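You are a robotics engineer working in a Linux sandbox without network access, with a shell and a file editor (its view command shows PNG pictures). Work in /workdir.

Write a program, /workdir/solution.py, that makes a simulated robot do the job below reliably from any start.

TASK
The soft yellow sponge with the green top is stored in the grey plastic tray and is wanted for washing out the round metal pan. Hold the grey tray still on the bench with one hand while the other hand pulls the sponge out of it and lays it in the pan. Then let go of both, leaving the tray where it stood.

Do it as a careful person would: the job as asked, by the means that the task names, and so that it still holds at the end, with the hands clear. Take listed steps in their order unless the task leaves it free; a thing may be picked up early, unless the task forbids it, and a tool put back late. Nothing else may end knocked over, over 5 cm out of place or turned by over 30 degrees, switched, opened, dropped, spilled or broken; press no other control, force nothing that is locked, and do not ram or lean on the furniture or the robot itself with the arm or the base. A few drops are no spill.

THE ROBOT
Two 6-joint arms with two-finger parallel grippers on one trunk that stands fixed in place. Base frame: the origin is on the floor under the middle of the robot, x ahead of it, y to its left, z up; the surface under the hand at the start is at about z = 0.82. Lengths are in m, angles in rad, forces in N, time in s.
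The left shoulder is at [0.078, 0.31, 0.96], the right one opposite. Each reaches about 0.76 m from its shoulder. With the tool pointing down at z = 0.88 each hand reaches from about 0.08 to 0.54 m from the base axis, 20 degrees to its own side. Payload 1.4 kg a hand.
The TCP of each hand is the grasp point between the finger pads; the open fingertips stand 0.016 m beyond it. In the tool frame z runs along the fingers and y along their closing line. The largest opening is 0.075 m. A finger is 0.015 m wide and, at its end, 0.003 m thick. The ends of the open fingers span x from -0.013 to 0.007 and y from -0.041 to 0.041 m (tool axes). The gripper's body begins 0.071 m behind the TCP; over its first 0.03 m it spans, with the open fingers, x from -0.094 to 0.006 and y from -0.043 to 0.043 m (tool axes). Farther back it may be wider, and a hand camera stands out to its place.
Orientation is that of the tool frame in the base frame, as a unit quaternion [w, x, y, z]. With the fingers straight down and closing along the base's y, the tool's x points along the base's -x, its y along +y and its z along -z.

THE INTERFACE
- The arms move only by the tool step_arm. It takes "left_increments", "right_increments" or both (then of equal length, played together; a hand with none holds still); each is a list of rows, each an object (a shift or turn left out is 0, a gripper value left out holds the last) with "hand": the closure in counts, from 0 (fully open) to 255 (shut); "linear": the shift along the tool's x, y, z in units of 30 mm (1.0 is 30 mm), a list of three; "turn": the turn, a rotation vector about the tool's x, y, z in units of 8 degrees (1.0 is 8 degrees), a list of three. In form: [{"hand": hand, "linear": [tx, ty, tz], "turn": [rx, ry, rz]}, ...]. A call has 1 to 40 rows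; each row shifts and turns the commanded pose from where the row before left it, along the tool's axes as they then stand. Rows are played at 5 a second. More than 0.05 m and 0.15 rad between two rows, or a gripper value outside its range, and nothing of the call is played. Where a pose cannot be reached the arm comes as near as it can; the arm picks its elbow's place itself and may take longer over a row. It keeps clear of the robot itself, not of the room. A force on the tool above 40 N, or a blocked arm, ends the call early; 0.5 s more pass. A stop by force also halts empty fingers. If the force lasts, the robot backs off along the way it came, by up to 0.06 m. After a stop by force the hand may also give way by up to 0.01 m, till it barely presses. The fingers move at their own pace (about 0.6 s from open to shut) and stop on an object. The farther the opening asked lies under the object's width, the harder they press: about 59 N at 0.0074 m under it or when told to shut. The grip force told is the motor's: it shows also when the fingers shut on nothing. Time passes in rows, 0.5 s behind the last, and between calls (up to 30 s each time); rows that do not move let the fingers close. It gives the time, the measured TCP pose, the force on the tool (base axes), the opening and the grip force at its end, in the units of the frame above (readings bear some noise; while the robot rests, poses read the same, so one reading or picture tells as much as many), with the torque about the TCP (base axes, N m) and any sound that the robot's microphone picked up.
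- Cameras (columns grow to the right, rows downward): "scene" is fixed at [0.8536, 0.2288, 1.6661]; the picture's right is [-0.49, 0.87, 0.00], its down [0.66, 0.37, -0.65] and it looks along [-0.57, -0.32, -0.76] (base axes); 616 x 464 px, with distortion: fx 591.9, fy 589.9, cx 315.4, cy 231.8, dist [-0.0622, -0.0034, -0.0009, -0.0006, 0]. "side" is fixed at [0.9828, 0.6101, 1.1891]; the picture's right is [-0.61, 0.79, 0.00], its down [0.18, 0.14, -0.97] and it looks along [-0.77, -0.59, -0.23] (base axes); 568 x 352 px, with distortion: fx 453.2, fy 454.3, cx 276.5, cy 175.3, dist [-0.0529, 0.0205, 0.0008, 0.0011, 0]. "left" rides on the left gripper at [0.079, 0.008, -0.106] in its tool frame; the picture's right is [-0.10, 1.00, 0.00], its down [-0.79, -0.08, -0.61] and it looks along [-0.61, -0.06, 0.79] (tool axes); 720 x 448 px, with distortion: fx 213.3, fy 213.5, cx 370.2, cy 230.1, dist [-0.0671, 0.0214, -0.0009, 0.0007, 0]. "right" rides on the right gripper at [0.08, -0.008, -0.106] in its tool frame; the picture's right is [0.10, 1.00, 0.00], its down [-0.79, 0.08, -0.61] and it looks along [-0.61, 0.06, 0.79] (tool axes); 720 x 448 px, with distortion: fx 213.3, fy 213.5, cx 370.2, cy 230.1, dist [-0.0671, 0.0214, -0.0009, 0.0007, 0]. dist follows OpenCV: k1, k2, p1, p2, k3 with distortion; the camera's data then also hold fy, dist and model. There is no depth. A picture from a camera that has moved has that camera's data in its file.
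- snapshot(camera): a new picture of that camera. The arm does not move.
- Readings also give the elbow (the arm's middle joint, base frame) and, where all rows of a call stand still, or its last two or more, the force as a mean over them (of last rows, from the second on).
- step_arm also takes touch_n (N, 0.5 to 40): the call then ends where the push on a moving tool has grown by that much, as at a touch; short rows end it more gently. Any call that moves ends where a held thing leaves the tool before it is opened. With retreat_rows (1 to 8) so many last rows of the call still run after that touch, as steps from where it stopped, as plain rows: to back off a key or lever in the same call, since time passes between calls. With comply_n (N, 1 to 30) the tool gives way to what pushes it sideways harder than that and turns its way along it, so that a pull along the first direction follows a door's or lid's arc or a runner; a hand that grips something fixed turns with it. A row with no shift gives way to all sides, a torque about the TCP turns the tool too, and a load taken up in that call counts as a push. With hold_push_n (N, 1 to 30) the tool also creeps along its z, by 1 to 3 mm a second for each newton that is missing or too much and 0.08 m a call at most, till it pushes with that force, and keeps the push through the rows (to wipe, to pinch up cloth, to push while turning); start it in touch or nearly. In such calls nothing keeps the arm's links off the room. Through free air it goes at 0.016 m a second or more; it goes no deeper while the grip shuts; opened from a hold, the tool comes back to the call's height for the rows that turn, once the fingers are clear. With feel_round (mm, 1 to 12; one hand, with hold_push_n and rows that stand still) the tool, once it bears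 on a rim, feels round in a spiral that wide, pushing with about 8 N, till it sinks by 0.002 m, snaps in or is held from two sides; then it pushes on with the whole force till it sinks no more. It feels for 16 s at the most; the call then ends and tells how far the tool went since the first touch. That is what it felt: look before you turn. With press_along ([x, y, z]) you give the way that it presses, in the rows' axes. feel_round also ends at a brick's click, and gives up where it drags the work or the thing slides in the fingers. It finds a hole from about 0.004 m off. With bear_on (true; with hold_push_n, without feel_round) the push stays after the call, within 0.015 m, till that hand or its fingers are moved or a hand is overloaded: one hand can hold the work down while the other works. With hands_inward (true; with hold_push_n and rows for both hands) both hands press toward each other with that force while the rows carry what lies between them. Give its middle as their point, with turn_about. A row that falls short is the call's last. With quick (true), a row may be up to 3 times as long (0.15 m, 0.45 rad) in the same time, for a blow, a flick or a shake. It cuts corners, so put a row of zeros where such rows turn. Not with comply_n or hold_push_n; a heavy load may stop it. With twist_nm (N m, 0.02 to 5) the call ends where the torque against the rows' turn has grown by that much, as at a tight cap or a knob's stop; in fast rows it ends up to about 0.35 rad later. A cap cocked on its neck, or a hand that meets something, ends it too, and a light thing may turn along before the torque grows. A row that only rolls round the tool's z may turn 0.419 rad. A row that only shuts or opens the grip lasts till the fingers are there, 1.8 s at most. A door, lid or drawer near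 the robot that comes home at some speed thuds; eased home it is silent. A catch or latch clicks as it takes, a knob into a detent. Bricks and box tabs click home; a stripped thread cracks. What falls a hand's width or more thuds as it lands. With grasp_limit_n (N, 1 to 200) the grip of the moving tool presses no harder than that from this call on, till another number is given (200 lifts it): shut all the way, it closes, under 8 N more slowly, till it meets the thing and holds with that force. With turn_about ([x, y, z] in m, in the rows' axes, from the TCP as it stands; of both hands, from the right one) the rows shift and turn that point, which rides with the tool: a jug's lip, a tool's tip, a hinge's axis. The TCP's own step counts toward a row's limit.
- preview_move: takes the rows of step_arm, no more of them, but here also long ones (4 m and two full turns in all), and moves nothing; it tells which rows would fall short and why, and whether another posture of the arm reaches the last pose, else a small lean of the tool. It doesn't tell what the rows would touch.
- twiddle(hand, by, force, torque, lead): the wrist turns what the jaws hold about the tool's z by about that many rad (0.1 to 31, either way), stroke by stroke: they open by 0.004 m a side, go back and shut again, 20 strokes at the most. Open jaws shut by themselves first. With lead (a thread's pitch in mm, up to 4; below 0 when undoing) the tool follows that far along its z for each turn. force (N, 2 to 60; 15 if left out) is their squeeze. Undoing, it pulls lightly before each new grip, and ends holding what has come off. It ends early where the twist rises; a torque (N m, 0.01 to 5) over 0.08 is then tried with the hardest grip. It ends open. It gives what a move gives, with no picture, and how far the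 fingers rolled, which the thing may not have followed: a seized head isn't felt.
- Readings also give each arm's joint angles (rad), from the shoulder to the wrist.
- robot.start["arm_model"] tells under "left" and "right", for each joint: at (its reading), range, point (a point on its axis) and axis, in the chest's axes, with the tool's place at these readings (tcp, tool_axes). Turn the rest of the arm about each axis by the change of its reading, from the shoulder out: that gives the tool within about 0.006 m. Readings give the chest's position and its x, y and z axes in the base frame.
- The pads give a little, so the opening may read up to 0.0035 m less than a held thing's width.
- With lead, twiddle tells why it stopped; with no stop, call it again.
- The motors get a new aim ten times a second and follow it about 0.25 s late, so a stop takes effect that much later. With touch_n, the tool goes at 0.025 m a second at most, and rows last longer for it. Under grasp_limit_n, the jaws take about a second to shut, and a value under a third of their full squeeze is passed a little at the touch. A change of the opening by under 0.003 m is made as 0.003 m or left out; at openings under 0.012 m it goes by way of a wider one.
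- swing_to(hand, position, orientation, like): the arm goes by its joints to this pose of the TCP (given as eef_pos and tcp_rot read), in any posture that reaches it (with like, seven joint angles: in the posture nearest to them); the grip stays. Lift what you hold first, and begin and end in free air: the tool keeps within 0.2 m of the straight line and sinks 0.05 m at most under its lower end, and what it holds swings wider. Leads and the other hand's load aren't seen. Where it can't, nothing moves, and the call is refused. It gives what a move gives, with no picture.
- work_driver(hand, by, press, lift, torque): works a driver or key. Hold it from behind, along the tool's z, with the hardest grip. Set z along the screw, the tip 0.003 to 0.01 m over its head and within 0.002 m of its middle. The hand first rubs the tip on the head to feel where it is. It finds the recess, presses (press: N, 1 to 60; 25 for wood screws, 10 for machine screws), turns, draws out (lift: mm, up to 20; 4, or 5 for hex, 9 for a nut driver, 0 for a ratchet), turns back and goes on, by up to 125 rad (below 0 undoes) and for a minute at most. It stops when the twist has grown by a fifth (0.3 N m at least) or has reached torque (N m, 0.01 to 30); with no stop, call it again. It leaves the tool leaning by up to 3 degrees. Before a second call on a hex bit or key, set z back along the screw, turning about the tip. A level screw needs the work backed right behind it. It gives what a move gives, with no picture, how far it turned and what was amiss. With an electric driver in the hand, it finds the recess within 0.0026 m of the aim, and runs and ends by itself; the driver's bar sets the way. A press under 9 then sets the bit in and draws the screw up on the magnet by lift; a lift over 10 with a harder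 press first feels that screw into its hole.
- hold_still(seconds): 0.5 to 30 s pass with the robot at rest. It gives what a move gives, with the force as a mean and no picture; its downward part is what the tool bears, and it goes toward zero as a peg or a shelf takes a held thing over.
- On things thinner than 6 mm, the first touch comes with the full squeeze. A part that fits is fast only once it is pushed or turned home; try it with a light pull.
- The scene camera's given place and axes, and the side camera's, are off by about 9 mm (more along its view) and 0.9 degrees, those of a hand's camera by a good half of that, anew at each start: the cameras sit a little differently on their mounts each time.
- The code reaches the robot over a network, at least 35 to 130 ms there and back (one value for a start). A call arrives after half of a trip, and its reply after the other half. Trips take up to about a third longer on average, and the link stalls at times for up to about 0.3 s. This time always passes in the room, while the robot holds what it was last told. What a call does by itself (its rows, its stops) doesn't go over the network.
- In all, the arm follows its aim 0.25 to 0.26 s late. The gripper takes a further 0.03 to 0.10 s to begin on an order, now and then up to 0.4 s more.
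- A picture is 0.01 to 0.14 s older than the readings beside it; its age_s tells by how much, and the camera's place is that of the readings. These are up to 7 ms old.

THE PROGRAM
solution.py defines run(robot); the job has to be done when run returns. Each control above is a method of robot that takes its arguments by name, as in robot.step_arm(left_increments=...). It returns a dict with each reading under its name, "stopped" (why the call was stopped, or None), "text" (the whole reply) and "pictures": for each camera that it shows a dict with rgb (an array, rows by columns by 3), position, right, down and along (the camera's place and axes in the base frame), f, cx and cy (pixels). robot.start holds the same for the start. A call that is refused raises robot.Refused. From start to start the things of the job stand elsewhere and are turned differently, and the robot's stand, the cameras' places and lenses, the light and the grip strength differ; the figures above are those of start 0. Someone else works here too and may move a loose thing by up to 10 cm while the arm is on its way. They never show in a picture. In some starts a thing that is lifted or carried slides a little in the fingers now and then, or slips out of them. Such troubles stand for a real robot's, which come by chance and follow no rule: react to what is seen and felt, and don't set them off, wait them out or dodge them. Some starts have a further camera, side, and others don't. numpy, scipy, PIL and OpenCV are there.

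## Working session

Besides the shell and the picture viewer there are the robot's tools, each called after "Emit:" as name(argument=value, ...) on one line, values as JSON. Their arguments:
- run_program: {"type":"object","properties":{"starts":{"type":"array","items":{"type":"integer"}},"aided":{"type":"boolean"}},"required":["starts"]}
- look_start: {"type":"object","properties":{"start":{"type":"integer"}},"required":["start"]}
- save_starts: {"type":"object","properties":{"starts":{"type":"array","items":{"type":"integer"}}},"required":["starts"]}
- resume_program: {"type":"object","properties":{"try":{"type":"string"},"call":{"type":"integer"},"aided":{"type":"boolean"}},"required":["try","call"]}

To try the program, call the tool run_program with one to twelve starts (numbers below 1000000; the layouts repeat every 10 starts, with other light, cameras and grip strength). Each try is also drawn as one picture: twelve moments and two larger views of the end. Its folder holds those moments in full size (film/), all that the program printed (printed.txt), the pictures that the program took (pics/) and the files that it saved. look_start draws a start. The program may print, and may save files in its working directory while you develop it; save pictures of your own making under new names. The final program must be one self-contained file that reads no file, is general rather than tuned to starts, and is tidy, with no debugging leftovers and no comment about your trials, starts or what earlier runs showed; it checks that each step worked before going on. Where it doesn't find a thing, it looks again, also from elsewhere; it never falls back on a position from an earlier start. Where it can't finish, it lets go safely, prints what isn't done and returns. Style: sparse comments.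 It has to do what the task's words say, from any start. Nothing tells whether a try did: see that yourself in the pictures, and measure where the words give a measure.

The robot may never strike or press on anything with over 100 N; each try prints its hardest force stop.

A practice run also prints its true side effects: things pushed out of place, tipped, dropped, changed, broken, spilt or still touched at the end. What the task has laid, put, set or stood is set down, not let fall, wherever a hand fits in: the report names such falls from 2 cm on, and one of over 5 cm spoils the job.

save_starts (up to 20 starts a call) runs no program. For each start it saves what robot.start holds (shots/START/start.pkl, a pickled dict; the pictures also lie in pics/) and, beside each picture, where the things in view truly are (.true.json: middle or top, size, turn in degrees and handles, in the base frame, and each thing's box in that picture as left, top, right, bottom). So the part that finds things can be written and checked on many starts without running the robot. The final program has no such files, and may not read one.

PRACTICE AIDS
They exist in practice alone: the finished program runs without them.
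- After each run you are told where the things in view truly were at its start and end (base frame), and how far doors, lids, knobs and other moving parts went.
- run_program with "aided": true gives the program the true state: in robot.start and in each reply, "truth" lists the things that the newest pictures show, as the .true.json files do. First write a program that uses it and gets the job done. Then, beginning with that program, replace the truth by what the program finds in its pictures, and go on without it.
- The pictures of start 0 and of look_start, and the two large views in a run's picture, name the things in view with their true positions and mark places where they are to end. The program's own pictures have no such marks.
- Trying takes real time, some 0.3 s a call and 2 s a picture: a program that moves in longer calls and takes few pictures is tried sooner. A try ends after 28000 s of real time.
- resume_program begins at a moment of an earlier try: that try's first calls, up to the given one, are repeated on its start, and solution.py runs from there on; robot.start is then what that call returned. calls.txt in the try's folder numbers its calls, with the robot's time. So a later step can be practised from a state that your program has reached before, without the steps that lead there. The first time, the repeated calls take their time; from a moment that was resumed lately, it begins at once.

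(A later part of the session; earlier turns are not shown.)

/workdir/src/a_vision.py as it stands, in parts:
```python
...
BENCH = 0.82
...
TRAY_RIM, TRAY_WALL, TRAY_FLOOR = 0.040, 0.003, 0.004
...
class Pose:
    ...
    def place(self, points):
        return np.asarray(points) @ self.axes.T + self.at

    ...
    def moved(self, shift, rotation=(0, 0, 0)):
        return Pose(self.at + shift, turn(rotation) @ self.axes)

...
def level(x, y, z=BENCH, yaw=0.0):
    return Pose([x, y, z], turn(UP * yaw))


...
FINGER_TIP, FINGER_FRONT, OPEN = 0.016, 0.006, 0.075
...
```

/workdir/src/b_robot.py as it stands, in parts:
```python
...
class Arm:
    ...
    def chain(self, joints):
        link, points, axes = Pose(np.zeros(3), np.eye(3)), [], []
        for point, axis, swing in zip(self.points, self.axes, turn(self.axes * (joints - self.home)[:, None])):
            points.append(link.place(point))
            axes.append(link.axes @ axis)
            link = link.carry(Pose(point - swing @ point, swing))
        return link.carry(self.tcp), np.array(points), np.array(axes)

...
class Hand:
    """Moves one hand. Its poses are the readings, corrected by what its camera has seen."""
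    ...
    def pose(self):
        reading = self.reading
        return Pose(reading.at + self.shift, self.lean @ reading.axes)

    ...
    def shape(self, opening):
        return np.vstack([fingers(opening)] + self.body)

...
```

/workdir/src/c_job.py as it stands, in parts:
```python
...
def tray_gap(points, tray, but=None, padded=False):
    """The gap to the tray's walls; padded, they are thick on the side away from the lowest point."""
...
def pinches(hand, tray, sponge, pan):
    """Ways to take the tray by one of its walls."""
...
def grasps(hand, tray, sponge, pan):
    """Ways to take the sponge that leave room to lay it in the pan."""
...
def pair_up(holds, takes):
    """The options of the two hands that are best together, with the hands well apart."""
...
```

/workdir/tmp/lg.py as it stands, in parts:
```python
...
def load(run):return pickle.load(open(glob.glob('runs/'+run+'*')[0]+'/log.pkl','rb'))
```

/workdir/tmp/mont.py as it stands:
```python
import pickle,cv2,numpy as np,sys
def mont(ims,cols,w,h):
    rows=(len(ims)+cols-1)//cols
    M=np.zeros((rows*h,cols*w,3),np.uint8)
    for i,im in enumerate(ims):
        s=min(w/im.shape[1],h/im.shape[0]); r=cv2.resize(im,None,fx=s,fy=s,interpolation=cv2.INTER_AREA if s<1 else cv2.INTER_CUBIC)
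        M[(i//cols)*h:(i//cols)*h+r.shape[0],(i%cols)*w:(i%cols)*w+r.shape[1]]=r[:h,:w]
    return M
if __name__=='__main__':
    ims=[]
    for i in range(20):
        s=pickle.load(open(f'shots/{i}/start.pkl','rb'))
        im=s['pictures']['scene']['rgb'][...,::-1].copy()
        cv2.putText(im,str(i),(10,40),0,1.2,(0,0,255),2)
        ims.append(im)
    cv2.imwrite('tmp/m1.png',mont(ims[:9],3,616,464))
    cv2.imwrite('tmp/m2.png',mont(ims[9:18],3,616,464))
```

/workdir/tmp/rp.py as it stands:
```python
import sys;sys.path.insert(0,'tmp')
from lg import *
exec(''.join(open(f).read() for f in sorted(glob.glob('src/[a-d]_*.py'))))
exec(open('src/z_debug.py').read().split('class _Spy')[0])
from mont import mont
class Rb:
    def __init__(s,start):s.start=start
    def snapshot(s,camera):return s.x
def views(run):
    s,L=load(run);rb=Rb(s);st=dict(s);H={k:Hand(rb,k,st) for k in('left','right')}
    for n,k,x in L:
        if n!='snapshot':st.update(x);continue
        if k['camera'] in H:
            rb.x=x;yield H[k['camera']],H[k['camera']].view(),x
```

Emit:
run_program(starts=[0,1,2,3,4,5,6,7,8,9], aided=true)

```text
start 0: the program ran to its end; ended at 69 s after 45 calls; force stops 0; side effects: none; picture: runs/014_start0/film.png
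truly, at the start (base frame, m): parts tray middle [0.392, 0.12, 0.84], turned 0.0 degrees; sponge middle [0.393, 0.12, 0.84]; soil pan middle [0.418, -0.186, 0.845], turned -18.0 degrees; battery cell middle [0.552, -0.22, 0.852], turned -70.0 degrees; circuit board middle [0.592, -0.1, 0.828], turned -89.0 degrees; red servo horn middle [0.593, 0.346, 0.863], turned to 50.0 degrees (shut -80.0, open 80.0); servo middle [0.59, 0.36, 0.838], turned -96.0 degrees; circuit board middle [0.592, 0.0, 0.828], turned -90.0 degrees; battery cell middle [0.552, -0.4, 0.852], turned -70.0 degrees; blue servo horn middle [0.587, 0.265, 0.863], turned to -40.0 degrees (shut -80.0, open 80.0); servo middle [0.59, 0.28, 0.838], turned -86.0 degrees; board programmer flash key middle [0.692, -0.125, 0.865], slid to -0.0 (shut 0.0, open 0.003); circuit board middle [0.592, 0.1, 0.828], turned -92.0 degrees; cell tester contact arm middle [0.724, -0.25, 0.935], turned to 110.0 degrees (shut 0.0, open 110.0)
truly, at the end (base frame, m): parts tray middle [0.392, 0.118, 0.84], turned 0.0 degrees; sponge middle [0.418, -0.191, 0.84]; soil pan middle [0.418, -0.186, 0.845], turned -18.0 degrees; battery cell middle [0.552, -0.22, 0.852], turned -70.0 degrees; circuit board middle [0.592, -0.1, 0.828], turned -89.0 degrees; battery cell middle [0.552, -0.4, 0.852], turned -70.0 degrees; blue servo horn middle [0.587, 0.265, 0.863], turned to -40.0 degrees (shut -80.0, open 80.0); servo middle [0.59, 0.28, 0.838], turned -86.0 degrees; board programmer flash key middle [0.692, -0.125, 0.865], slid to -0.0 (shut 0.0, open 0.003); circuit board middle [0.592, 0.0, 0.828], turned -90.0 degrees; circuit board middle [0.592, 0.1, 0.828], turned -92.0 degrees; cell tester contact arm middle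 [0.724, -0.25, 0.935], turned to 110.0 degrees (shut 0.0, open 110.0); red servo horn middle [0.593, 0.346, 0.863], turned to 50.0 degrees (shut -80.0, open 80.0); cell tester test key middle [0.702, -0.33, 0.867], slid to -0.0 (shut 0.0, open 0.003); servo middle [0.59, 0.36, 0.838], turned -96.0 degrees; board programmer firmware dial middle [0.742, -0.106, 0.872], turned to 0.0 degrees (shut 0.0, open 120.0)
truly, parts that move: red servo horn turns from -80 (shut) to 80 (open) degrees: 50 at the start, 50 to 50 on the way, 50 at the end; blue servo horn turns from -80 (shut) to 80 (open) degrees: -40 at the start, -40 to -40 on the way, -40 at the end; board programmer flash key slides from 0 (shut) to 3 (open) mm: -0 at the start, -0 to -0 on the way, -0 at the end; cell tester contact arm turns from 0 (shut) to 110 (open) degrees: 110 at the start, 110 to 110 on the way, 110 at the end; board programmer safety lid turns from 0 (shut) to 100 (open) degrees: -0 at the start, -0 to -0 on the way, -0 at the end; board programmer firmware dial turns from 0 (shut) to 120 (open) degrees: 0 at the start, 0 to 0 on the way, 0 at the end; servo tester dial turns from 0 (shut) to 120 (open) degrees: 0 at the start, 0 to 0 on the way, 0 at the end; cell tester test key slides from 0 (shut) to 3 (open) mm: -0 at the start, -0 to -0 on the way, -0 at the end
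FAKE D [ -2.6 -98.9   0. ] [0.  0.  2.2]
The sponge lies in the pan.

start 1: the program ran to its end; ended at 76 s after 51 calls; force stops 0; side effects: none; picture: runs/014_start1/film.png
truly, at the start (base frame, m): parts tray middle [0.452, 0.07, 0.84], turned 0.0 degrees; sponge middle [0.453, 0.07, 0.84]; soil pan middle [0.432, -0.317, 0.845], turned 1.0 degrees; battery cell middle [0.612, -0.27, 0.852], turned -70.0 degrees; circuit board middle [0.592, -0.15, 0.828], turned -89.0 degrees; red servo horn middle [0.593, 0.296, 0.863], turned to 50.0 degrees (shut -80.0, open 80.0); servo middle [0.59, 0.31, 0.838], turned -96.0 degrees; blue servo horn middle [0.587, 0.215, 0.863], turned to -40.0 degrees (shut -80.0, open 80.0); circuit board middle [0.592, -0.05, 0.828], turned -90.0 degrees; servo middle [0.59, 0.23, 0.838], turned -86.0 degrees; battery cell middle [0.612, -0.45, 0.852], turned -70.0 degrees; board programmer flash key middle [0.692, -0.175, 0.865], slid to -0.0 (shut 0.0, open 0.003); cell tester contact arm middle [0.724, -0.3, 0.935], turned to 110.0 degrees (shut 0.0, open 110.0); circuit board middle [0.592, 0.05, 0.828], turned -92.0 degrees; cell tester test key middle [0.702, -0.38, 0.867], slid to -0.0 (shut 0.0, open 0.003); gear motor middle [0.62, 0.674, 0.839], turned -82.0 degrees
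truly, at the end (base frame, m): parts tray middle [0.452, 0.07, 0.84], turned 0.0 degrees; sponge middle [0.427, -0.319, 0.84]; soil pan middle [0.432, -0.317, 0.845], turned 1.0 degrees; battery cell middle [0.612, -0.27, 0.852], turned -70.0 degrees; battery cell middle [0.612, -0.45, 0.852], turned -70.0 degrees; blue servo horn middle [0.587, 0.215, 0.863], turned to -40.0 degrees (shut -80.0, open 80.0); circuit board middle [0.592, 0.05, 0.828], turned -92.0 degrees; cell tester test key middle [0.702, -0.38, 0.867], slid to -0.0 (shut 0.0, open 0.003); cell tester contact arm middle [0.724, -0.3, 0.935], turned to 110.0 degrees (shut 0.0, open 110.0); circuit board middle [0.592, -0.15, 0.828], turned -89.0 degrees; servo middle [0.59, 0.23, 0.838], turned -86.0 degrees; circuit board middle [0.592, -0.05, 0.828], turned -90.0 degrees; board programmer flash key middle [0.692, -0.175, 0.865], slid to -0.0 (shut 0.0, open 0.003); red servo horn middle [0.593, 0.296, 0.863], turned to 50.0 degrees (shut -80.0, open 80.0); servo middle [0.59, 0.31, 0.838], turned -96.0 degrees; servo tester dial middle [0.7, 0.14, 0.882], turned to 0.0 degrees (shut 0.0, open 120.0)
truly, parts that move: red servo horn turns from -80 (shut) to 80 (open) degrees: 50 at the start, 50 to 50 on the way, 50 at the end; blue servo horn turns from -80 (shut) to 80 (open) degrees: -40 at the start, -40 to -40 on the way, -40 at the end; board programmer flash key slides from 0 (shut) to 3 (open) mm: -0 at the start, -0 to -0 on the way, -0 at the end; cell tester contact arm turns from 0 (shut) to 110 (open) degrees: 110 at the start, 110 to 110 on the way, 110 at the end; cell tester test key slides from 0 (shut) to 3 (open) mm: -0 at the start, -0 to -0 on the way, -0 at the end; board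 programmer safety lid turns from 0 (shut) to 100 (open) degrees: -0 at the start, -0 to -0 on the way, -0 at the end; servo tester dial turns from 0 (shut) to 120 (open) degrees: 0 at the start, 0 to 0 on the way, 0 at the end; board programmer firmware dial turns from 0 (shut) to 120 (open) degrees: 0 at the start, 0 to 0 on the way, 0 at the end
FAKE C [15.3 35.4  0. ] [0.  0.  2.6]
Setback: there is no room for both hands.
The sponge lies in the pan.

start 2: the program ran to its end; ended at 92 s after 58 calls; force stops 0; side effects: none; picture: runs/014_start2/film.png
truly, at the start (base frame, m): parts tray middle [0.397, 0.07, 0.84], turned 0.0 degrees; sponge middle [0.398, 0.07, 0.84]; soil pan middle [0.4, -0.136, 0.845], turned 137.0 degrees; battery cell middle [0.557, -0.27, 0.852], turned -70.0 degrees; circuit board middle [0.592, -0.15, 0.828], turned -89.0 degrees; circuit board middle [0.592, -0.05, 0.828], turned -90.0 degrees; red servo horn middle [0.593, 0.296, 0.863], turned to 50.0 degrees (shut -80.0, open 80.0); servo middle [0.59, 0.31, 0.838], turned -96.0 degrees; circuit board middle [0.592, 0.05, 0.828], turned -92.0 degrees; board programmer flash key middle [0.692, -0.175, 0.865], slid to -0.0 (shut 0.0, open 0.003); blue servo horn middle [0.587, 0.215, 0.863], turned to -40.0 degrees (shut -80.0, open 80.0); servo middle [0.59, 0.23, 0.838], turned -86.0 degrees; battery cell middle [0.557, -0.45, 0.852], turned -70.0 degrees; board programmer safety lid middle [0.713, -0.052, 0.876], turned to -0.0 degrees (shut 0.0, open 100.0); gear motor middle [0.62, 0.674, 0.839], turned -82.0 degrees
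truly, at the end (base frame, m): parts tray middle [0.398, 0.069, 0.84], turned 0.0 degrees; sponge middle [0.398, -0.141, 0.84]; soil pan middle [0.4, -0.136, 0.845], turned 137.0 degrees; battery cell middle [0.557, -0.27, 0.852], turned -70.0 degrees; circuit board middle [0.592, -0.15, 0.828], turned -89.0 degrees; circuit board middle [0.592, -0.05, 0.828], turned -90.0 degrees; board programmer flash key middle [0.692, -0.175, 0.865], slid to -0.0 (shut 0.0, open 0.003); circuit board middle [0.592, 0.05, 0.828], turned -92.0 degrees; blue servo horn middle [0.587, 0.215, 0.863], turned to -40.0 degrees (shut -80.0, open 80.0); servo middle [0.59, 0.23, 0.838], turned -86.0 degrees; board programmer safety lid middle [0.713, -0.052, 0.876], turned to -0.0 degrees (shut 0.0, open 100.0); board programmer firmware dial middle [0.742, -0.156, 0.872], turned to 0.0 degrees (shut 0.0, open 120.0); cell tester contact arm middle [0.724, -0.3, 0.935], turned to 110.0 degrees (shut 0.0, open 110.0); red servo horn middle [0.593, 0.296, 0.863], turned to 50.0 degrees (shut -80.0, open 80.0); battery cell middle [0.557, -0.45, 0.852], turned -70.0 degrees; servo middle [0.59, 0.31, 0.838], turned -96.0 degrees
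truly, parts that move: red servo horn turns from -80 (shut) to 80 (open) degrees: 50 at the start, 50 to 50 on the way, 50 at the end; board programmer flash key slides from 0 (shut) to 3 (open) mm: -0 at the start, -0 to -0 on the way, -0 at the end; blue servo horn turns from -80 (shut) to 80 (open) degrees: -40 at the start, -40 to -40 on the way, -40 at the end; board programmer safety lid turns from 0 (shut) to 100 (open) degrees: -0 at the start, -0 to -0 on the way, -0 at the end; servo tester dial turns from 0 (shut) to 120 (open) degrees: 0 at the start, 0 to 0 on the way, 0 at the end; board programmer firmware dial turns from 0 (shut) to 120 (open) degrees: 0 at the start, 0 to 0 on the way, 0 at the end; cell tester contact arm turns from 0 (shut) to 110 (open) degrees: 110 at the start, 110 to 110 on the way, 110 at the end
FAKE F [-23.7 -21.5   0. ] [0.  0.  7.2]
Setback: the tray has moved.
The sponge lies in the pan.

start 3: the program ran to its end; ended at 75 s after 53 calls; force stops 0; side effects: none; picture: runs/014_start3/film.png
truly, at the start (base frame, m): parts tray middle [0.43, 0.103, 0.84], turned 0.0 degrees; sponge middle [0.431, 0.103, 0.84]; soil pan middle [0.401, -0.177, 0.845], turned 103.0 degrees; battery cell middle [0.59, -0.237, 0.852], turned -70.0 degrees; circuit board middle [0.592, -0.15, 0.828], turned -89.0 degrees; circuit board middle [0.592, -0.05, 0.828], turned -90.0 degrees; red servo horn middle [0.593, 0.296, 0.863], turned to 50.0 degrees (shut -80.0, open 80.0); servo middle [0.59, 0.31, 0.838], turned -96.0 degrees; blue servo horn middle [0.587, 0.215, 0.863], turned to -40.0 degrees (shut -80.0, open 80.0); circuit board middle [0.592, 0.05, 0.828], turned -92.0 degrees; servo middle [0.59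, 0.23, 0.838], turned -86.0 degrees; battery cell middle [0.59, -0.417, 0.852], turned -70.0 degrees; board programmer flash key middle [0.692, -0.175, 0.865], slid to -0.0 (shut 0.0, open 0.003); gear motor middle [0.62, 0.674, 0.839], turned -82.0 degrees
truly, at the end (base frame, m): parts tray middle [0.431, 0.104, 0.84], turned 0.0 degrees; sponge middle [0.398, -0.18, 0.84]; soil pan middle [0.401, -0.177, 0.845], turned 103.0 degrees; battery cell middle [0.59, -0.237, 0.852], turned -70.0 degrees; circuit board middle [0.592, -0.15, 0.828], turned -89.0 degrees; blue servo horn middle [0.587, 0.215, 0.863], turned to -40.0 degrees (shut -80.0, open 80.0); servo middle [0.59, 0.23, 0.838], turned -86.0 degrees; red servo horn middle [0.593, 0.296, 0.863], turned to 50.0 degrees (shut -80.0, open 80.0); circuit board middle [0.592, -0.05, 0.828], turned -90.0 degrees; servo middle [0.59, 0.31, 0.838], turned -96.0 degrees; circuit board middle [0.592, 0.05, 0.828], turned -92.0 degrees; board programmer flash key middle [0.692, -0.175, 0.865], slid to -0.0 (shut 0.0, open 0.003); battery cell middle [0.59, -0.417, 0.852], turned -70.0 degrees; cell tester contact arm middle [0.724, -0.3, 0.935], turned to 110.0 degrees (shut 0.0, open 110.0); servo tester dial middle [0.7, 0.14, 0.882], turned to 0.0 degrees (shut 0.0, open 120.0); board programmer firmware dial middle [0.742, -0.156, 0.872], turned to 0.0 degrees (shut 0.0, open 120.0)
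truly, parts that move: red servo horn turns from -80 (shut) to 80 (open) degrees: 50 at the start, 50 to 50 on the way, 50 at the end; blue servo horn turns from -80 (shut) to 80 (open) degrees: -40 at the start, -40 to -40 on the way, -40 at the end; board programmer flash key slides from 0 (shut) to 3 (open) mm: -0 at the start, -0 to -0 on the way, -0 at the end; board programmer safety lid turns from 0 (shut) to 100 (open) degrees: -0 at the start, -0 to -0 on the way, -0 at the end; servo tester dial turns from 0 (shut) to 120 (open) degrees: 0 at the start, 0 to 0 on the way, 0 at the end; board programmer firmware dial turns from 0 (shut) to 120 (open) degrees: 0 at the start, 0 to 0 on the way, 0 at the end; cell tester contact arm turns from 0 (shut) to 110 (open) degrees: 110 at the start, 110 to 110 on the way, 110 at the end
FAKE F [ 40.2 -55.4   0. ] [0.  0.  4.4]
Setback: the tray has moved.
The sponge lies in the pan.

start 4: the program ran to its end; ended at 68 s after 44 calls; force stops 0; side effects: none; picture: runs/014_start4/film.png
truly, at the start (base frame, m): parts tray middle [0.384, 0.02, 0.84], turned 0.0 degrees; sponge middle [0.384, 0.02, 0.84]; soil pan middle [0.442, -0.183, 0.845], turned -119.0 degrees; battery cell middle [0.544, -0.32, 0.852], turned -70.0 degrees; circuit board middle [0.592, -0.2, 0.828], turned -89.0 degrees; circuit board middle [0.592, -0.1, 0.828], turned -90.0 degrees; battery cell middle [0.544, -0.5, 0.852], turned -70.0 degrees; red servo horn middle [0.593, 0.246, 0.863], turned to 50.0 degrees (shut -80.0, open 80.0); servo middle [0.59, 0.26, 0.838], turned -96.0 degrees; board programmer flash key middle [0.692, -0.225, 0.865], slid to -0.0 (shut 0.0, open 0.003); first gear motor shaft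 middle [0.626, 0.575, 0.839], turned to -0.0 degrees (shut 0.0, open 360.0); circuit board middle [0.592, 0.0, 0.828], turned -92.0 degrees; blue servo horn middle [0.587, 0.165, 0.863], turned to -40.0 degrees (shut -80.0, open 80.0); gear motor middle [0.62, 0.624, 0.839], turned -82.0 degrees; servo middle [0.59, 0.18, 0.838], turned -86.0 degrees; cell tester contact arm middle [0.724, -0.35, 0.935], turned to 110.0 degrees (shut 0.0, open 110.0)
truly, at the end (base frame, m): parts tray middle [0.383, 0.019, 0.84], turned 0.0 degrees; sponge middle [0.44, -0.187, 0.84]; soil pan middle [0.442, -0.183, 0.845], turned -119.0 degrees; battery cell middle [0.544, -0.32, 0.852], turned -70.0 degrees; circuit board middle [0.592, -0.2, 0.828], turned -89.0 degrees; circuit board middle [0.592, -0.1, 0.828], turned -90.0 degrees; board programmer flash key middle [0.692, -0.225, 0.865], slid to -0.0 (shut 0.0, open 0.003); circuit board middle [0.592, 0.0, 0.828], turned -92.0 degrees; board programmer safety lid middle [0.713, -0.102, 0.876], turned to -0.0 degrees (shut 0.0, open 100.0); board programmer firmware dial middle [0.742, -0.206, 0.872], turned to 0.0 degrees (shut 0.0, open 120.0); cell tester contact arm middle [0.724, -0.35, 0.935], turned to 110.0 degrees (shut 0.0, open 110.0); blue servo horn middle [0.587, 0.165, 0.863], turned to -40.0 degrees (shut -80.0, open 80.0); servo middle [0.59, 0.18, 0.838], turned -86.0 degrees; battery cell middle [0.544, -0.5, 0.852], turned -70.0 degrees; cell tester test key middle [0.702, -0.43, 0.867], slid to -0.0 (shut 0.0, open 0.003); red servo horn middle [0.593, 0.246, 0.863], turned to 50.0 degrees (shut -80.0, open 80.0)
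truly, parts that move: red servo horn turns from -80 (shut) to 80 (open) degrees: 50 at the start, 50 to 50 on the way, 50 at the end; board programmer flash key slides from 0 (shut) to 3 (open) mm: -0 at the start, -0 to -0 on the way, -0 at the end; first gear motor shaft turns from 0 (shut) to 360 (open) degrees: -0 at the start, -0 to -0 on the way, -0 at the end; blue servo horn turns from -80 (shut) to 80 (open) degrees: -40 at the start, -40 to -40 on the way, -40 at the end; cell tester contact arm turns from 0 (shut) to 110 (open) degrees: 110 at the start, 110 to 110 on the way, 110 at the end; board programmer safety lid turns from 0 (shut) to 100 (open) degrees: -0 at the start, -0 to -0 on the way, -0 at the end; board programmer firmware dial turns from 0 (shut) to 120 (open) degrees: 0 at the start, 0 to 0 on the way, 0 at the end; servo tester dial turns from 0 (shut) to 120 (open) degrees: 0 at the start, 0 to 0 on the way, 0 at the end
FAKE B [-38.5 -12.3   0. ] [0.  0.  4.7]
The sponge lies in the pan.

start 5: the program ran to its end; ended at 86 s after 58 calls; force stops 0; side effects: none; picture: runs/014_start5/film.png
truly, at the start (base frame, m): parts tray middle [0.377, 0.12, 0.84], turned 0.0 degrees; sponge middle [0.378, 0.12, 0.84]; soil pan middle [0.393, -0.18, 0.845], turned 80.0 degrees; battery cell middle [0.537, -0.22, 0.852], turned -70.0 degrees; circuit board middle [0.592, -0.1, 0.828], turned -89.0 degrees; red servo horn middle [0.593, 0.346, 0.863], turned to 50.0 degrees (shut -80.0, open 80.0); servo middle [0.59, 0.36, 0.838], turned -96.0 degrees; circuit board middle [0.592, 0.0, 0.828], turned -90.0 degrees; battery cell middle [0.537, -0.4, 0.852], turned -70.0 degrees; blue servo horn middle [0.587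, 0.265, 0.863], turned to -40.0 degrees (shut -80.0, open 80.0); servo middle [0.59, 0.28, 0.838], turned -86.0 degrees; board programmer flash key middle [0.692, -0.125, 0.865], slid to -0.0 (shut 0.0, open 0.003); circuit board middle [0.592, 0.1, 0.828], turned -92.0 degrees; cell tester contact arm middle [0.724, -0.25, 0.935], turned to 110.0 degrees (shut 0.0, open 110.0)
truly, at the end (base frame, m): parts tray middle [0.377, 0.12, 0.84], turned 0.0 degrees; sponge middle [0.387, -0.185, 0.84]; soil pan middle [0.393, -0.18, 0.845], turned 80.0 degrees; battery cell middle [0.537, -0.22, 0.852], turned -70.0 degrees; circuit board middle [0.592, -0.1, 0.828], turned -89.0 degrees; battery cell middle [0.537, -0.4, 0.852], turned -70.0 degrees; blue servo horn middle [0.587, 0.265, 0.863], turned to -40.0 degrees (shut -80.0, open 80.0); servo middle [0.59, 0.28, 0.838], turned -86.0 degrees; circuit board middle [0.592, 0.0, 0.828], turned -90.0 degrees; circuit board middle [0.592, 0.1, 0.828], turned -92.0 degrees; board programmer flash key middle [0.692, -0.125, 0.865], slid to -0.0 (shut 0.0, open 0.003); red servo horn middle [0.593, 0.346, 0.863], turned to 50.0 degrees (shut -80.0, open 80.0); cell tester contact arm middle [0.724, -0.25, 0.935], turned to 110.0 degrees (shut 0.0, open 110.0); servo middle [0.59, 0.36, 0.838], turned -96.0 degrees; cell tester test key middle [0.702, -0.33, 0.867], slid to -0.0 (shut 0.0, open 0.003); board programmer firmware dial middle [0.742, -0.106, 0.872], turned to 0.0 degrees (shut 0.0, open 120.0)
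truly, parts that move: red servo horn turns from -80 (shut) to 80 (open) degrees: 50 at the start, 50 to 50 on the way, 50 at the end; blue servo horn turns from -80 (shut) to 80 (open) degrees: -40 at the start, -40 to -40 on the way, -40 at the end; board programmer flash key slides from 0 (shut) to 3 (open) mm: -0 at the start, -0 to -0 on the way, -0 at the end; cell tester contact arm turns from 0 (shut) to 110 (open) degrees: 110 at the start, 110 to 110 on the way, 110 at the end; board programmer safety lid turns from 0 (shut) to 100 (open) degrees: -0 at the start, -0 to -0 on the way, -0 at the end; servo tester dial turns from 0 (shut) to 120 (open) degrees: 0 at the start, 0 to 0 on the way, 0 at the end; board programmer firmware dial turns from 0 (shut) to 120 (open) degrees: 0 at the start, 0 to 0 on the way, 0 at the end; cell tester test key slides from 0 (shut) to 3 (open) mm: -0 at the start, -0 to -0 on the way, -0 at the end
FAKE C [ 57.7 -48.6   0. ] [0.  0.  3.1]
Setback: the left hand has fallen short.
The sponge lies in the pan.

start 6: the program ran to its end; ended at 75 s after 53 calls; force stops 0; side effects: none; picture: runs/014_start6/film.png
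truly, at the start (base frame, m): parts tray middle [0.431, 0.07, 0.84], turned 0.0 degrees; sponge middle [0.432, 0.07, 0.84]; soil pan middle [0.436, -0.21, 0.845], turned 39.0 degrees; battery cell middle [0.591, -0.27, 0.852], turned -70.0 degrees; red servo horn middle [0.643, 0.296, 0.863], turned to 50.0 degrees (shut -80.0, open 80.0); circuit board middle [0.642, -0.15, 0.828], turned -89.0 degrees; servo middle [0.64, 0.31, 0.838], turned -96.0 degrees; circuit board middle [0.642, -0.05, 0.828], turned -90.0 degrees; blue servo horn middle [0.637, 0.215, 0.863], turned to -40.0 degrees (shut -80.0, open 80.0); servo middle [0.64, 0.23, 0.838], turned -86.0 degrees; battery cell middle [0.591, -0.45, 0.852], turned -70.0 degrees
truly, at the end (base frame, m): parts tray middle [0.431, 0.07, 0.84], turned 0.0 degrees; sponge middle [0.433, -0.213, 0.84]; soil pan middle [0.436, -0.21, 0.845], turned 39.0 degrees; battery cell middle [0.591, -0.27, 0.852], turned -70.0 degrees; circuit board middle [0.642, -0.15, 0.828], turned -89.0 degrees; blue servo horn middle [0.637, 0.215, 0.863], turned to -40.0 degrees (shut -80.0, open 80.0); battery cell middle [0.591, -0.45, 0.852], turned -70.0 degrees; circuit board middle [0.642, -0.05, 0.828], turned -90.0 degrees; servo middle [0.64, 0.23, 0.838], turned -86.0 degrees; circuit board middle [0.642, 0.05, 0.828], turned -92.0 degrees; board programmer flash key middle [0.742, -0.175, 0.865], slid to -0.0 (shut 0.0, open 0.003); red servo horn middle [0.643, 0.296, 0.863], turned to 50.0 degrees (shut -80.0, open 80.0); servo middle [0.64, 0.31, 0.838], turned -96.0 degrees; cell tester contact arm middle [0.774, -0.3, 0.935], turned to 110.0 degrees (shut 0.0, open 110.0); cell tester test key middle [0.752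, -0.38, 0.867], slid to -0.0 (shut 0.0, open 0.003); board programmer firmware dial middle [0.792, -0.156, 0.872], turned to 0.0 degrees (shut 0.0, open 120.0)
truly, parts that move: red servo horn turns from -80 (shut) to 80 (open) degrees: 50 at the start, 50 to 50 on the way, 50 at the end; blue servo horn turns from -80 (shut) to 80 (open) degrees: -40 at the start, -40 to -40 on the way, -40 at the end; board programmer safety lid turns from 0 (shut) to 100 (open) degrees: -0 at the start, -0 to -0 on the way, -0 at the end; board programmer flash key slides from 0 (shut) to 3 (open) mm: -0 at the start, -0 to -0 on the way, -0 at the end; servo tester dial turns from 0 (shut) to 120 (open) degrees: 0 at the start, 0 to 0 on the way, 0 at the end; board programmer firmware dial turns from 0 (shut) to 120 (open) degrees: 0 at the start, 0 to 0 on the way, 0 at the end; cell tester contact arm turns from 0 (shut) to 110 (open) degrees: 110 at the start, 110 to 110 on the way, 110 at the end; cell tester test key slides from 0 (shut) to 3 (open) mm: -0 at the start, -0 to -0 on the way, -0 at the end
FAKE E [49.2 72.7  0. ] [-0.  -0.  -1.9]
Setback: the tray has moved.
The sponge lies in the pan.

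start 7: the program ran to its end; ended at 82 s after 51 calls; force stops 0; side effects: none; picture: runs/014_start7/film.png
truly, at the start (base frame, m): parts tray middle [0.405, 0.02, 0.84], turned 0.0 degrees; sponge middle [0.405, 0.02, 0.84]; soil pan middle [0.421, -0.223, 0.845], turned 119.0 degrees; battery cell middle [0.565, -0.32, 0.852], turned -70.0 degrees; blue servo horn middle [0.587, 0.165, 0.863], turned to -40.0 degrees (shut -80.0, open 80.0); circuit board middle [0.592, -0.2, 0.828], turned -89.0 degrees; servo middle [0.59, 0.18, 0.838], turned -86.0 degrees; circuit board middle [0.592, 0.0, 0.828], turned -92.0 degrees; circuit board middle [0.592, -0.1, 0.828], turned -90.0 degrees; red servo horn middle [0.593, 0.246, 0.863], turned to 50.0 degrees (shut -80.0, open 80.0); servo middle [0.59, 0.26, 0.838], turned -96.0 degrees; board programmer flash key middle [0.692, -0.225, 0.865], slid to -0.0 (shut 0.0, open 0.003); servo tester dial middle [0.7, 0.09, 0.882], turned to 0.0 degrees (shut 0.0, open 120.0)
truly, at the end (base frame, m): parts tray middle [0.403, 0.019, 0.84], turned -1.0 degrees; sponge middle [0.418, -0.224, 0.84]; soil pan middle [0.421, -0.223, 0.845], turned 119.0 degrees; battery cell middle [0.565, -0.32, 0.852], turned -70.0 degrees; circuit board middle [0.592, -0.2, 0.828], turned -89.0 degrees; circuit board middle [0.592, -0.1, 0.828], turned -90.0 degrees; board programmer flash key middle [0.692, -0.225, 0.865], slid to -0.0 (shut 0.0, open 0.003); blue servo horn middle [0.587, 0.165, 0.863], turned to -40.0 degrees (shut -80.0, open 80.0); circuit board middle [0.592, 0.0, 0.828], turned -92.0 degrees; cell tester contact arm middle [0.724, -0.35, 0.935], turned to 110.0 degrees (shut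 0.0, open 110.0); battery cell middle [0.565, -0.5, 0.852], turned -70.0 degrees; servo middle [0.59, 0.18, 0.838], turned -86.0 degrees; board programmer safety lid middle [0.713, -0.102, 0.876], turned to -0.0 degrees (shut 0.0, open 100.0); board programmer firmware dial middle [0.742, -0.206, 0.872], turned to 0.0 degrees (shut 0.0, open 120.0); cell tester test key middle [0.702, -0.43, 0.867], slid to -0.0 (shut 0.0, open 0.003); red servo horn middle [0.593, 0.246, 0.863], turned to 50.0 degrees (shut -80.0, open 80.0)
truly, parts that move: blue servo horn turns from -80 (shut) to 80 (open) degrees: -40 at the start, -40 to -40 on the way, -40 at the end; red servo horn turns from -80 (shut) to 80 (open) degrees: 50 at the start, 50 to 50 on the way, 50 at the end; board programmer flash key slides from 0 (shut) to 3 (open) mm: -0 at the start, -0 to -0 on the way, -0 at the end; servo tester dial turns from 0 (shut) to 120 (open) degrees: 0 at the start, 0 to 0 on the way, 0 at the end; board programmer safety lid turns from 0 (shut) to 100 (open) degrees: -0 at the start, -0 to -0 on the way, -0 at the end; board programmer firmware dial turns from 0 (shut) to 120 (open) degrees: 0 at the start, 0 to 0 on the way, 0 at the end; cell tester contact arm turns from 0 (shut) to 110 (open) degrees: 110 at the start, 110 to 110 on the way, 110 at the end; cell tester test key slides from 0 (shut) to 3 (open) mm: -0 at the start, -0 to -0 on the way, -0 at the end
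FAKE C [-11.2 -92.5   0. ] [0.  0.  0.4]
Setback: the tray has moved.
The sponge lies in the pan.

start 8: the program ran to its end; ended at 77 s after 47 calls; force stops 0; side effects: none; picture: runs/014_start8/film.png
truly, at the start (base frame, m): parts tray middle [0.377, 0.07, 0.84], turned 0.0 degrees; sponge middle [0.378, 0.07, 0.84]; soil pan middle [0.417, -0.278, 0.845], turned 18.0 degrees; battery cell middle [0.537, -0.27, 0.852], turned -70.0 degrees; battery cell middle [0.537, -0.45, 0.852], turned -70.0 degrees; red servo horn middle [0.593, 0.296, 0.863], turned to 50.0 degrees (shut -80.0, open 80.0); servo middle [0.59, 0.31, 0.838], turned -96.0 degrees; circuit board middle [0.592, -0.15, 0.828], turned -89.0 degrees; blue servo horn middle [0.587, 0.215, 0.863], turned to -40.0 degrees (shut -80.0, open 80.0); servo middle [0.59, 0.23, 0.838], turned -86.0 degrees; circuit board middle [0.592, -0.05, 0.828], turned -90.0 degrees; board programmer flash key middle [0.692, -0.175, 0.865], slid to -0.0 (shut 0.0, open 0.003); cell tester contact arm middle [0.724, -0.3, 0.935], turned to 110.0 degrees (shut 0.0, open 110.0); cell tester test key middle [0.702, -0.38, 0.867], slid to -0.0 (shut 0.0, open 0.003)
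truly, at the end (base frame, m): parts tray middle [0.375, 0.07, 0.84], turned 1.0 degrees; sponge middle [0.418, -0.284, 0.84]; soil pan middle [0.417, -0.278, 0.845], turned 18.0 degrees; battery cell middle [0.537, -0.27, 0.852], turned -70.0 degrees; battery cell middle [0.537, -0.45, 0.852], turned -70.0 degrees; circuit board middle [0.592, -0.15, 0.828], turned -89.0 degrees; cell tester contact arm middle [0.724, -0.3, 0.935], turned to 110.0 degrees (shut 0.0, open 110.0); board programmer flash key middle [0.692, -0.175, 0.865], slid to -0.0 (shut 0.0, open 0.003); circuit board middle [0.592, -0.05, 0.828], turned -90.0 degrees; blue servo horn middle [0.587, 0.215, 0.863], turned to -40.0 degrees (shut -80.0, open 80.0); circuit board middle [0.592, 0.05, 0.828], turned -92.0 degrees; board programmer firmware dial middle [0.742, -0.156, 0.872], turned to 0.0 degrees (shut 0.0, open 120.0); servo middle [0.59, 0.23, 0.838], turned -86.0 degrees; red servo horn middle [0.593, 0.296, 0.863], turned to 50.0 degrees (shut -80.0, open 80.0); board programmer safety lid middle [0.713, -0.052, 0.876], turned to -0.0 degrees (shut 0.0, open 100.0); servo middle [0.59, 0.31, 0.838], turned -96.0 degrees
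truly, parts that move: red servo horn turns from -80 (shut) to 80 (open) degrees: 50 at the start, 50 to 50 on the way, 50 at the end; blue servo horn turns from -80 (shut) to 80 (open) degrees: -40 at the start, -40 to -40 on the way, -40 at the end; board programmer flash key slides from 0 (shut) to 3 (open) mm: -0 at the start, -0 to -0 on the way, -0 at the end; cell tester contact arm turns from 0 (shut) to 110 (open) degrees: 110 at the start, 110 to 110 on the way, 110 at the end; cell tester test key slides from 0 (shut) to 3 (open) mm: -0 at the start, -0 to -0 on the way, -0 at the end; servo tester dial turns from 0 (shut) to 120 (open) degrees: 0 at the start, 0 to 0 on the way, 0 at the end; board programmer safety lid turns from 0 (shut) to 100 (open) degrees: -0 at the start, -0 to -0 on the way, -0 at the end; board programmer firmware dial turns from 0 (shut) to 120 (open) degrees: 0 at the start, 0 to 0 on the way, 0 at the end
FAKE D [ -8.4 -93.7   0. ] [-0.  -0.  -0.4]
The sponge lies in the pan.

start 9: the program ran to its end; ended at 77 s after 54 calls; force stops 0; side effects: none; picture: runs/014_start9/film.png
truly, at the start (base frame, m): parts tray middle [0.425, 0.07, 0.84], turned 0.0 degrees; sponge middle [0.426, 0.07, 0.84]; soil pan middle [0.439, -0.245, 0.845], turned -74.0 degrees; battery cell middle [0.585, -0.27, 0.852], turned -70.0 degrees; battery cell middle [0.585, -0.45, 0.852], turned -70.0 degrees; circuit board middle [0.642, -0.15, 0.828], turned -89.0 degrees; red servo horn middle [0.643, 0.296, 0.863], turned to 50.0 degrees (shut -80.0, open 80.0); servo middle [0.64, 0.31, 0.838], turned -96.0 degrees; circuit board middle [0.642, -0.05, 0.828], turned -90.0 degrees; servo middle [0.64, 0.23, 0.838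], turned -86.0 degrees
truly, at the end (base frame, m): parts tray middle [0.426, 0.07, 0.84], turned 0.0 degrees; sponge middle [0.436, -0.249, 0.84]; soil pan middle [0.439, -0.245, 0.845], turned -74.0 degrees; battery cell middle [0.585, -0.27, 0.852], turned -70.0 degrees; battery cell middle [0.585, -0.45, 0.852], turned -70.0 degrees; circuit board middle [0.642, -0.15, 0.828], turned -89.0 degrees; servo middle [0.64, 0.23, 0.838], turned -86.0 degrees; circuit board middle [0.642, 0.05, 0.828], turned -92.0 degrees; board programmer flash key middle [0.742, -0.175, 0.865], slid to -0.0 (shut 0.0, open 0.003); cell tester contact arm middle [0.774, -0.3, 0.935], turned to 110.0 degrees (shut 0.0, open 110.0); circuit board middle [0.642, -0.05, 0.828], turned -90.0 degrees; red servo horn middle [0.643, 0.296, 0.863], turned to 50.0 degrees (shut -80.0, open 80.0); cell tester test key middle [0.752, -0.38, 0.867], slid to -0.0 (shut 0.0, open 0.003); servo middle [0.64, 0.31, 0.838], turned -96.0 degrees; board programmer firmware dial middle [0.792, -0.156, 0.872], turned to 0.0 degrees (shut 0.0, open 120.0); servo tester dial middle [0.75, 0.14, 0.882], turned to 0.0 degrees (shut 0.0, open 120.0)
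truly, parts that move: red servo horn turns from -80 (shut) to 80 (open) degrees: 50 at the start, 50 to 50 on the way, 50 at the end; board programmer safety lid turns from 0 (shut) to 100 (open) degrees: -0 at the start, -0 to -0 on the way, -0 at the end; board programmer flash key slides from 0 (shut) to 3 (open) mm: -0 at the start, -0 to -0 on the way, -0 at the end; servo tester dial turns from 0 (shut) to 120 (open) degrees: 0 at the start, 0 to 0 on the way, 0 at the end; board programmer firmware dial turns from 0 (shut) to 120 (open) degrees: 0 at the start, 0 to 0 on the way, 0 at the end; blue servo horn turns from -80 (shut) to 80 (open) degrees: -40 at the start, -40 to -40 on the way, -40 at the end; cell tester contact arm turns from 0 (shut) to 110 (open) degrees: 110 at the start, 110 to 110 on the way, 110 at the end; cell tester test key slides from 0 (shut) to 3 (open) mm: -0 at the start, -0 to -0 on the way, -0 at the end
FAKE F [-67.4 -71.5   0. ] [-0.  -0.  -6.9]
Setback: the tray has moved.
The sponge lies in the pan.
```

```bash
cd /workdir; grep -v TRUTH runs/014_start5/notes.txt | cut -c1-260 | head -20; echo; grep -v TRUTH runs/014_start1/notes.txt | cut -c1-200 | head -14; nproc; cat tmp/lg.py
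```

```text
1 search tray [370.3 131.3 797.4] r[-0.  -0.   0.4] s0.85
2 search pan [ 395.9 -180.6  810.4] r[-0.  0.  0.] s0.81
3 tray [383.4 111.8 829.4] r[-0.2 -2.2 -1.3] s1.00 | sp [ 1.6 -1.1] -0.8
4 tray [383.  134.8 826. ] r[ 2.2 -0.7 -1.1] s0.96 | sp [2.  0.2] -1.0
FAKE C [ 57.7 -48.6   0. ] [0.  0.  3.1]
plan 16.1 [-47.5  53.5  38.9] [ -0.   0. -56.] [ 2.   0.3 35. ] [ -1.   9. -15.] [ 7.2 -5.6 36. ]
setback the left hand has fallen short
5 search tray [370.9 129.9 798.9] r[-0.  -0.   0.2] s0.85
6 search pan [ 396.9 -181.3  815.3] r[-0.  0.  0.] s1.00
7 tray [378.4 113.1 821.2] r[-0.1 -0.  -1. ] s1.00 | sp [ 1.5 -1.1] -1.0
8 tray [376.8 113.2 821. ] r[ 0.3  0.1 -1.2] s0.95 | sp [ 1.7 -0.1] -1.1
plan 15.9 [-47.5  53.5  38.9] [ -0.   0. -56.] [ 1.7 -0.1 35.1] [ -1.1   9.  -15. ] [ 6.9 -6.  36. ]
9 tray [371.8 106.5 825.3] r[-1.5  0.8 -0.8] s0.97 | sp [ 1.  -1.5] -0.9
10 tray [374.  111.8 820.1] r[ 0.2  0.5 -0.5] s0.85 | sp [ 0.9 -1.9] -1.6
11 tray [378.3 113.1 819.9] r[-0.1  0.3 -1.1] s0.93 | sp [1.6 0.1] -0.9
at left [-1.3  0.2 -3.1] [ 0.5  0.  -0.3] F [0.9 1.1 2.7] w 20.9 0.1
at left [-1.2 -0.9 -2.4] [ 0.3 -0.2 -0.5] F [ 0.5 -0.3  1.3] w 3.9 13.2
12 tray [378.3 113.2 820.7] r[ 0.3  0.1 -1.4] s0.94 | sp [1.6 0.7] -1.3
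plan 16.2 [-48.7  52.6  36.5] [ -0.5   0.3 -56.2] [ 1.6  0.7 35.1] [ -1.3   9.  -15. ] [ 6.9 -5.9 36. ]
13 tray [375.3 109.2 820.1] r[-0.   0.4 -1. ] s0.99 | sp [ 0.4 -0.1] -0.9

1 search tray [444.2  62.6 817.9] r[ 0.  -0.  -0.1] s0.99
2 search pan [ 424.1 -330.2  815.3] r[ 0. -0.  0.] s1.00
3 tray [440.   85.2 799.1] r[ 5.   4.1 -3.8] s0.93 | sp [ 1.2 -0.8] -0.9
4 tray [448.6  64.7 807.5] r[-1.7  2.6  0.9] s0.95 | sp [ 1.5 -0.2] -0.9
FAKE C [15.3 35.4  0. ] [0.  0.  2.6]
setback there is no room for both hands
5 search tray [444.6  63.2 818.6] r[ 0. -0.  0.] s0.99
6 search pan [ 425.1 -325.2  817.5] r[ 0. -0.  0.] s0.98
7 tray [450.9  71.2 822.4] r[ 0.2  0.3 -3.7] s0.91 | sp [ 1.  -0.9] -1.0
8 tray [452.8  69.4 820.9] r[ 0.1 -0.  -3.7] s0.96 | sp [ 1.5 -0.2] -0.9
plan 14.8 [-73.5  27.5  38.9] [-90.   0. -56.] [21.4 -0.5 40. ] [ -0.9   9.  -29. ] [ 6.6 -6.3 36. ]
9 tray [468.7  53.4 828.8] r[-4.  -3.7 -3.2] s0.92 | sp [ 1.5 -1. ] -0.4
10 tray [462.   64.8 819.8] r[ 0.3 -0.7 -2. ] s0.86 | sp [ 2.1 -1.3] -1.0
11 tray [452.   71.  819.3] r[ 0.2  0.1 -3.6] s0.96 | sp [1.9 0.2] -1.0
2
import pickle,glob,sys,numpy as np
np.set_printoptions(precision=1,suppress=True,linewidth=220)
def load(run):return pickle.load(open(glob.glob('runs/'+run+'*')[0]+'/log.pkl','rb'))
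```

```bash
cd /workdir; cat > tmp/p4.py <<'EOF'
exec(open('tmp/rp.py').read())
import time, multiprocessing as mp
s=pickle.load(open('shots/0/start.pkl','rb'))
st=dict(s);rb=Rb(s);L,R=Hand(rb,'left',st),Hand(rb,'right',st)
yaw=np.radians(float(sys.argv[1]))
def f(a):
    x,y=a
    tray=level(x,y,BENCH,yaw);pan=level(0.42,y-0.25);sp=tray.moved([0.001,0,TRAY_FLOOR])
    P,G=pinches(L,tray,sp,pan),grasps(R,tray,sp,pan)
    try:
        gap,hold,take=pair_up(P,G)
        return '%4.0f/%-3.0f'%(gap*1e3,1e3*tray_gap(take.pose.place(R.shape(OPEN)),tray))
    except Setback: return ' -%d,%d- '%(min(len(P),9),min(len(G),9))+' '
xs=np.arange(0.30,0.55,0.03);ys=np.arange(-0.08,0.23,0.05)
with mp.Pool(4) as p: r=p.map(f,[(x,y) for x in xs for y in ys])
print('     ',' '.join('%8.2f'%y for y in ys))
for i,x in enumerate(xs): print('%.2f '%x,' '.join(r[i*len(ys):(i+1)*len(ys)]))
EOF
OMP_NUM_THREADS=1 OPENBLAS_NUM_THREADS=1 python tmp/p4.py 0; OMP_NUM_THREADS=1 OPENBLAS_NUM_THREADS=1 python tmp/p4.py 20;  OMP_NUM_THREADS=1 OPENBLAS_NUM_THREADS=1 python tmp/p4.py -20
```

```text
         -0.08    -0.03     0.02     0.07     0.12     0.17     0.22
0.30    25/4     25/4     25/4     25/4     25/4     19/4      6/5  
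0.33    25/4     25/4     25/4     25/4     25/4     14/4    -9,1-  
0.36    25/4     25/4     25/4     25/4     19/4     12/5    -9,0-  
0.39    25/4     25/4     25/4     19/4     16/4     12/5    -9,0-  
0.42    25/4     25/4     18/4     16/4     12/5      6/5    -9,0-  
0.45    25/4     18/4     15/4     16/4     12/5    -9,0-    -9,0-  
0.48    19/4     15/4     16/4     12/5    -9,9-    -9,0-    -9,0-  
0.51    16/4     16/4     14/5     12/5    -9,1-    -9,0-    -9,0-  
0.54    16/4      9/4     10/5    -9,7-    -9,0-    -9,0-    -9,0-  
         -0.08    -0.03     0.02     0.07     0.12     0.17     0.22
0.30    21/6     21/6     25/6     25/6     19/4     14/4     12/4  
0.33    25/6     25/6     25/6     25/6     19/4     14/4      6/4  
0.36    25/6     25/6     25/6     19/4     21/4     12/4      6/4  
0.39    25/6     25/6     17/4     19/4     14/4     12/4    -9,3-  
0.42    25/6     17/4     19/4     14/4     15/4      6/4    -9,0-  
0.45    17/4     19/4     21/4     14/4      9/4      6/4    -9,0-  
0.48    19/4     13/4     14/4      9/3      6/4    -9,1-    -9,0-  
0.51    13/4     13/4      9/3      7/4      6/4    -9,0-    -9,0-  
0.54    12/3      7/3      7/4    -9,9-    -9,0-    -9,0-    -9,0-  
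         -0.08    -0.03     0.02     0.07     0.12     0.17     0.22
0.30    25/4     25/4     21/4     21/4     25/4     21/4    -9,0-  
0.33    25/4     21/4     21/4     21/4     21/4    -9,9-    -9,0-  
0.36    21/4     21/4     21/4     21/4     21/4    -9,0-    -9,0-  
0.39    21/4     21/4     21/4     21/4     16/4    -9,0-    -9,0-  
0.42    21/4     21/4     21/4     21/4     11/5    -9,0-    -9,0-  
0.45    21/4     21/4     21/4     16/4    -9,3-    -9,0-    -9,0-  
0.48    21/4     21/4     16/4     11/5    -9,0-    -9,0-    -9,0-  
0.51    21/4     16/4     11/5    -9,5-    -9,0-    -9,0-    -9,0-  
0.54    16/4     11/5    -9,9-    -9,0-    -9,0-    -9,0-    -9,0-  
```

```bash
cd /workdir; cat > tmp/q2.py <<'EOF'
exec(open('tmp/rp.py').read())
s,L=load('014_start5')
for i,(n,k,x) in enumerate(L[:12]):
    if n=='step_arm':
        print(i,list(k),len(list(k.values())[0]),x['clock'],x['stopped']);
        print('   L',np.array(x['left_eef_pos'])*1e3,np.array(x['left_joint angles'])*57.3,x['left_contact_force'],'\n   R',np.array(x['right_eef_pos'])*1e3,x['right_contact_force'])
        print('   ',[l for l in x['text'].split('\n') if not l.startswith(('left','right','chest','clock'))])
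st=dict(s);rb=Rb(s);R=Hand(rb,'right',st)
print(np.degrees(R.arm.range))
for e in (0.2,0.3,0.4,0.5,0.6,0.72,0.9,1.1):
    j=R.arm.home.copy();j[2]=e
    _,p,_=R.arm.chain(j);print(e,1e3*np.linalg.norm(p[3]-p[1]))
EOF
python tmp/q2.py
```

```text
2 ['right_increments'] 8 3.4 None
   L [ 275.1  446.4 1013.3] [-29.2   5.5   0.   91.3  82.8  90.5 -29.2] [0.2, -0.8, 0.2] 
   R [341.7   4.2 981.6] [-1.7, -5.2, -2.1]
    []
3 ['left_increments'] 10 6.0 None
   L [342.3 232.4 982.9] [ 15.9 -13.7   0.  118.2  46.2  97.8  13.9] [2.5, 0.0, 2.1] 
   R [341.7   4.3 981.7] [-2.0, -3.8, -1.6]
    []
6 ['left_increments', 'grasp_limit_n'] 3 13.0 None
   L [342.3 232.6 982.5] [ 15.9 -13.7   0.  118.3  46.   97.9  13.9] [1.4, -1.1, 1.7] 
   R [341.8   4.7 981.9] [-1.4, -3.4, -1.4]
    []
7 ['left_increments'] 8 14.7 None
   L [369.9 155.6 963.2] [ 34.3 -11.8   0.  128.4  21.5 115.8  25.4] [-0.1, 0.8, 1.1] 
   R [341.9   4.7 981.9] [-1.7, -3.3, -1.8]
    []
8 ['left_increments'] 4 15.5 None
   L [369.8 155.6 963.1] [ 34.3 -11.8   0.  128.4  21.5 115.8  25.4] [0.2, 0.1, 2.3] 
   R [341.8   4.7 982. ] [-1.7, -3.0, -1.5]
    []
11 ['left_increments'] 5 18.0 None
   L [341.  231.5 983.5] [ 16.4 -15.8   0.  120.3  44.1  98.4  14.1] [0.8, -0.3, -2.2] 
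   R [341.8   4.8 982.1] [-2.4, -3.8, -0.1]
    []
[[-148.   173. ]
 [ -88.   118. ]
 [  28.6  175. ]
 [ -88.    88. ]
 [   2.   178. ]
 [-118.   118. ]]
0.2 516.0921290459768
0.3 515.9680388080446
0.4 514.5549672934853
0.5 511.8564519904197
0.6 507.87924854264367
0.72 501.4329798254975
0.9 488.3909351358274
1.1 469.2718836299908
```

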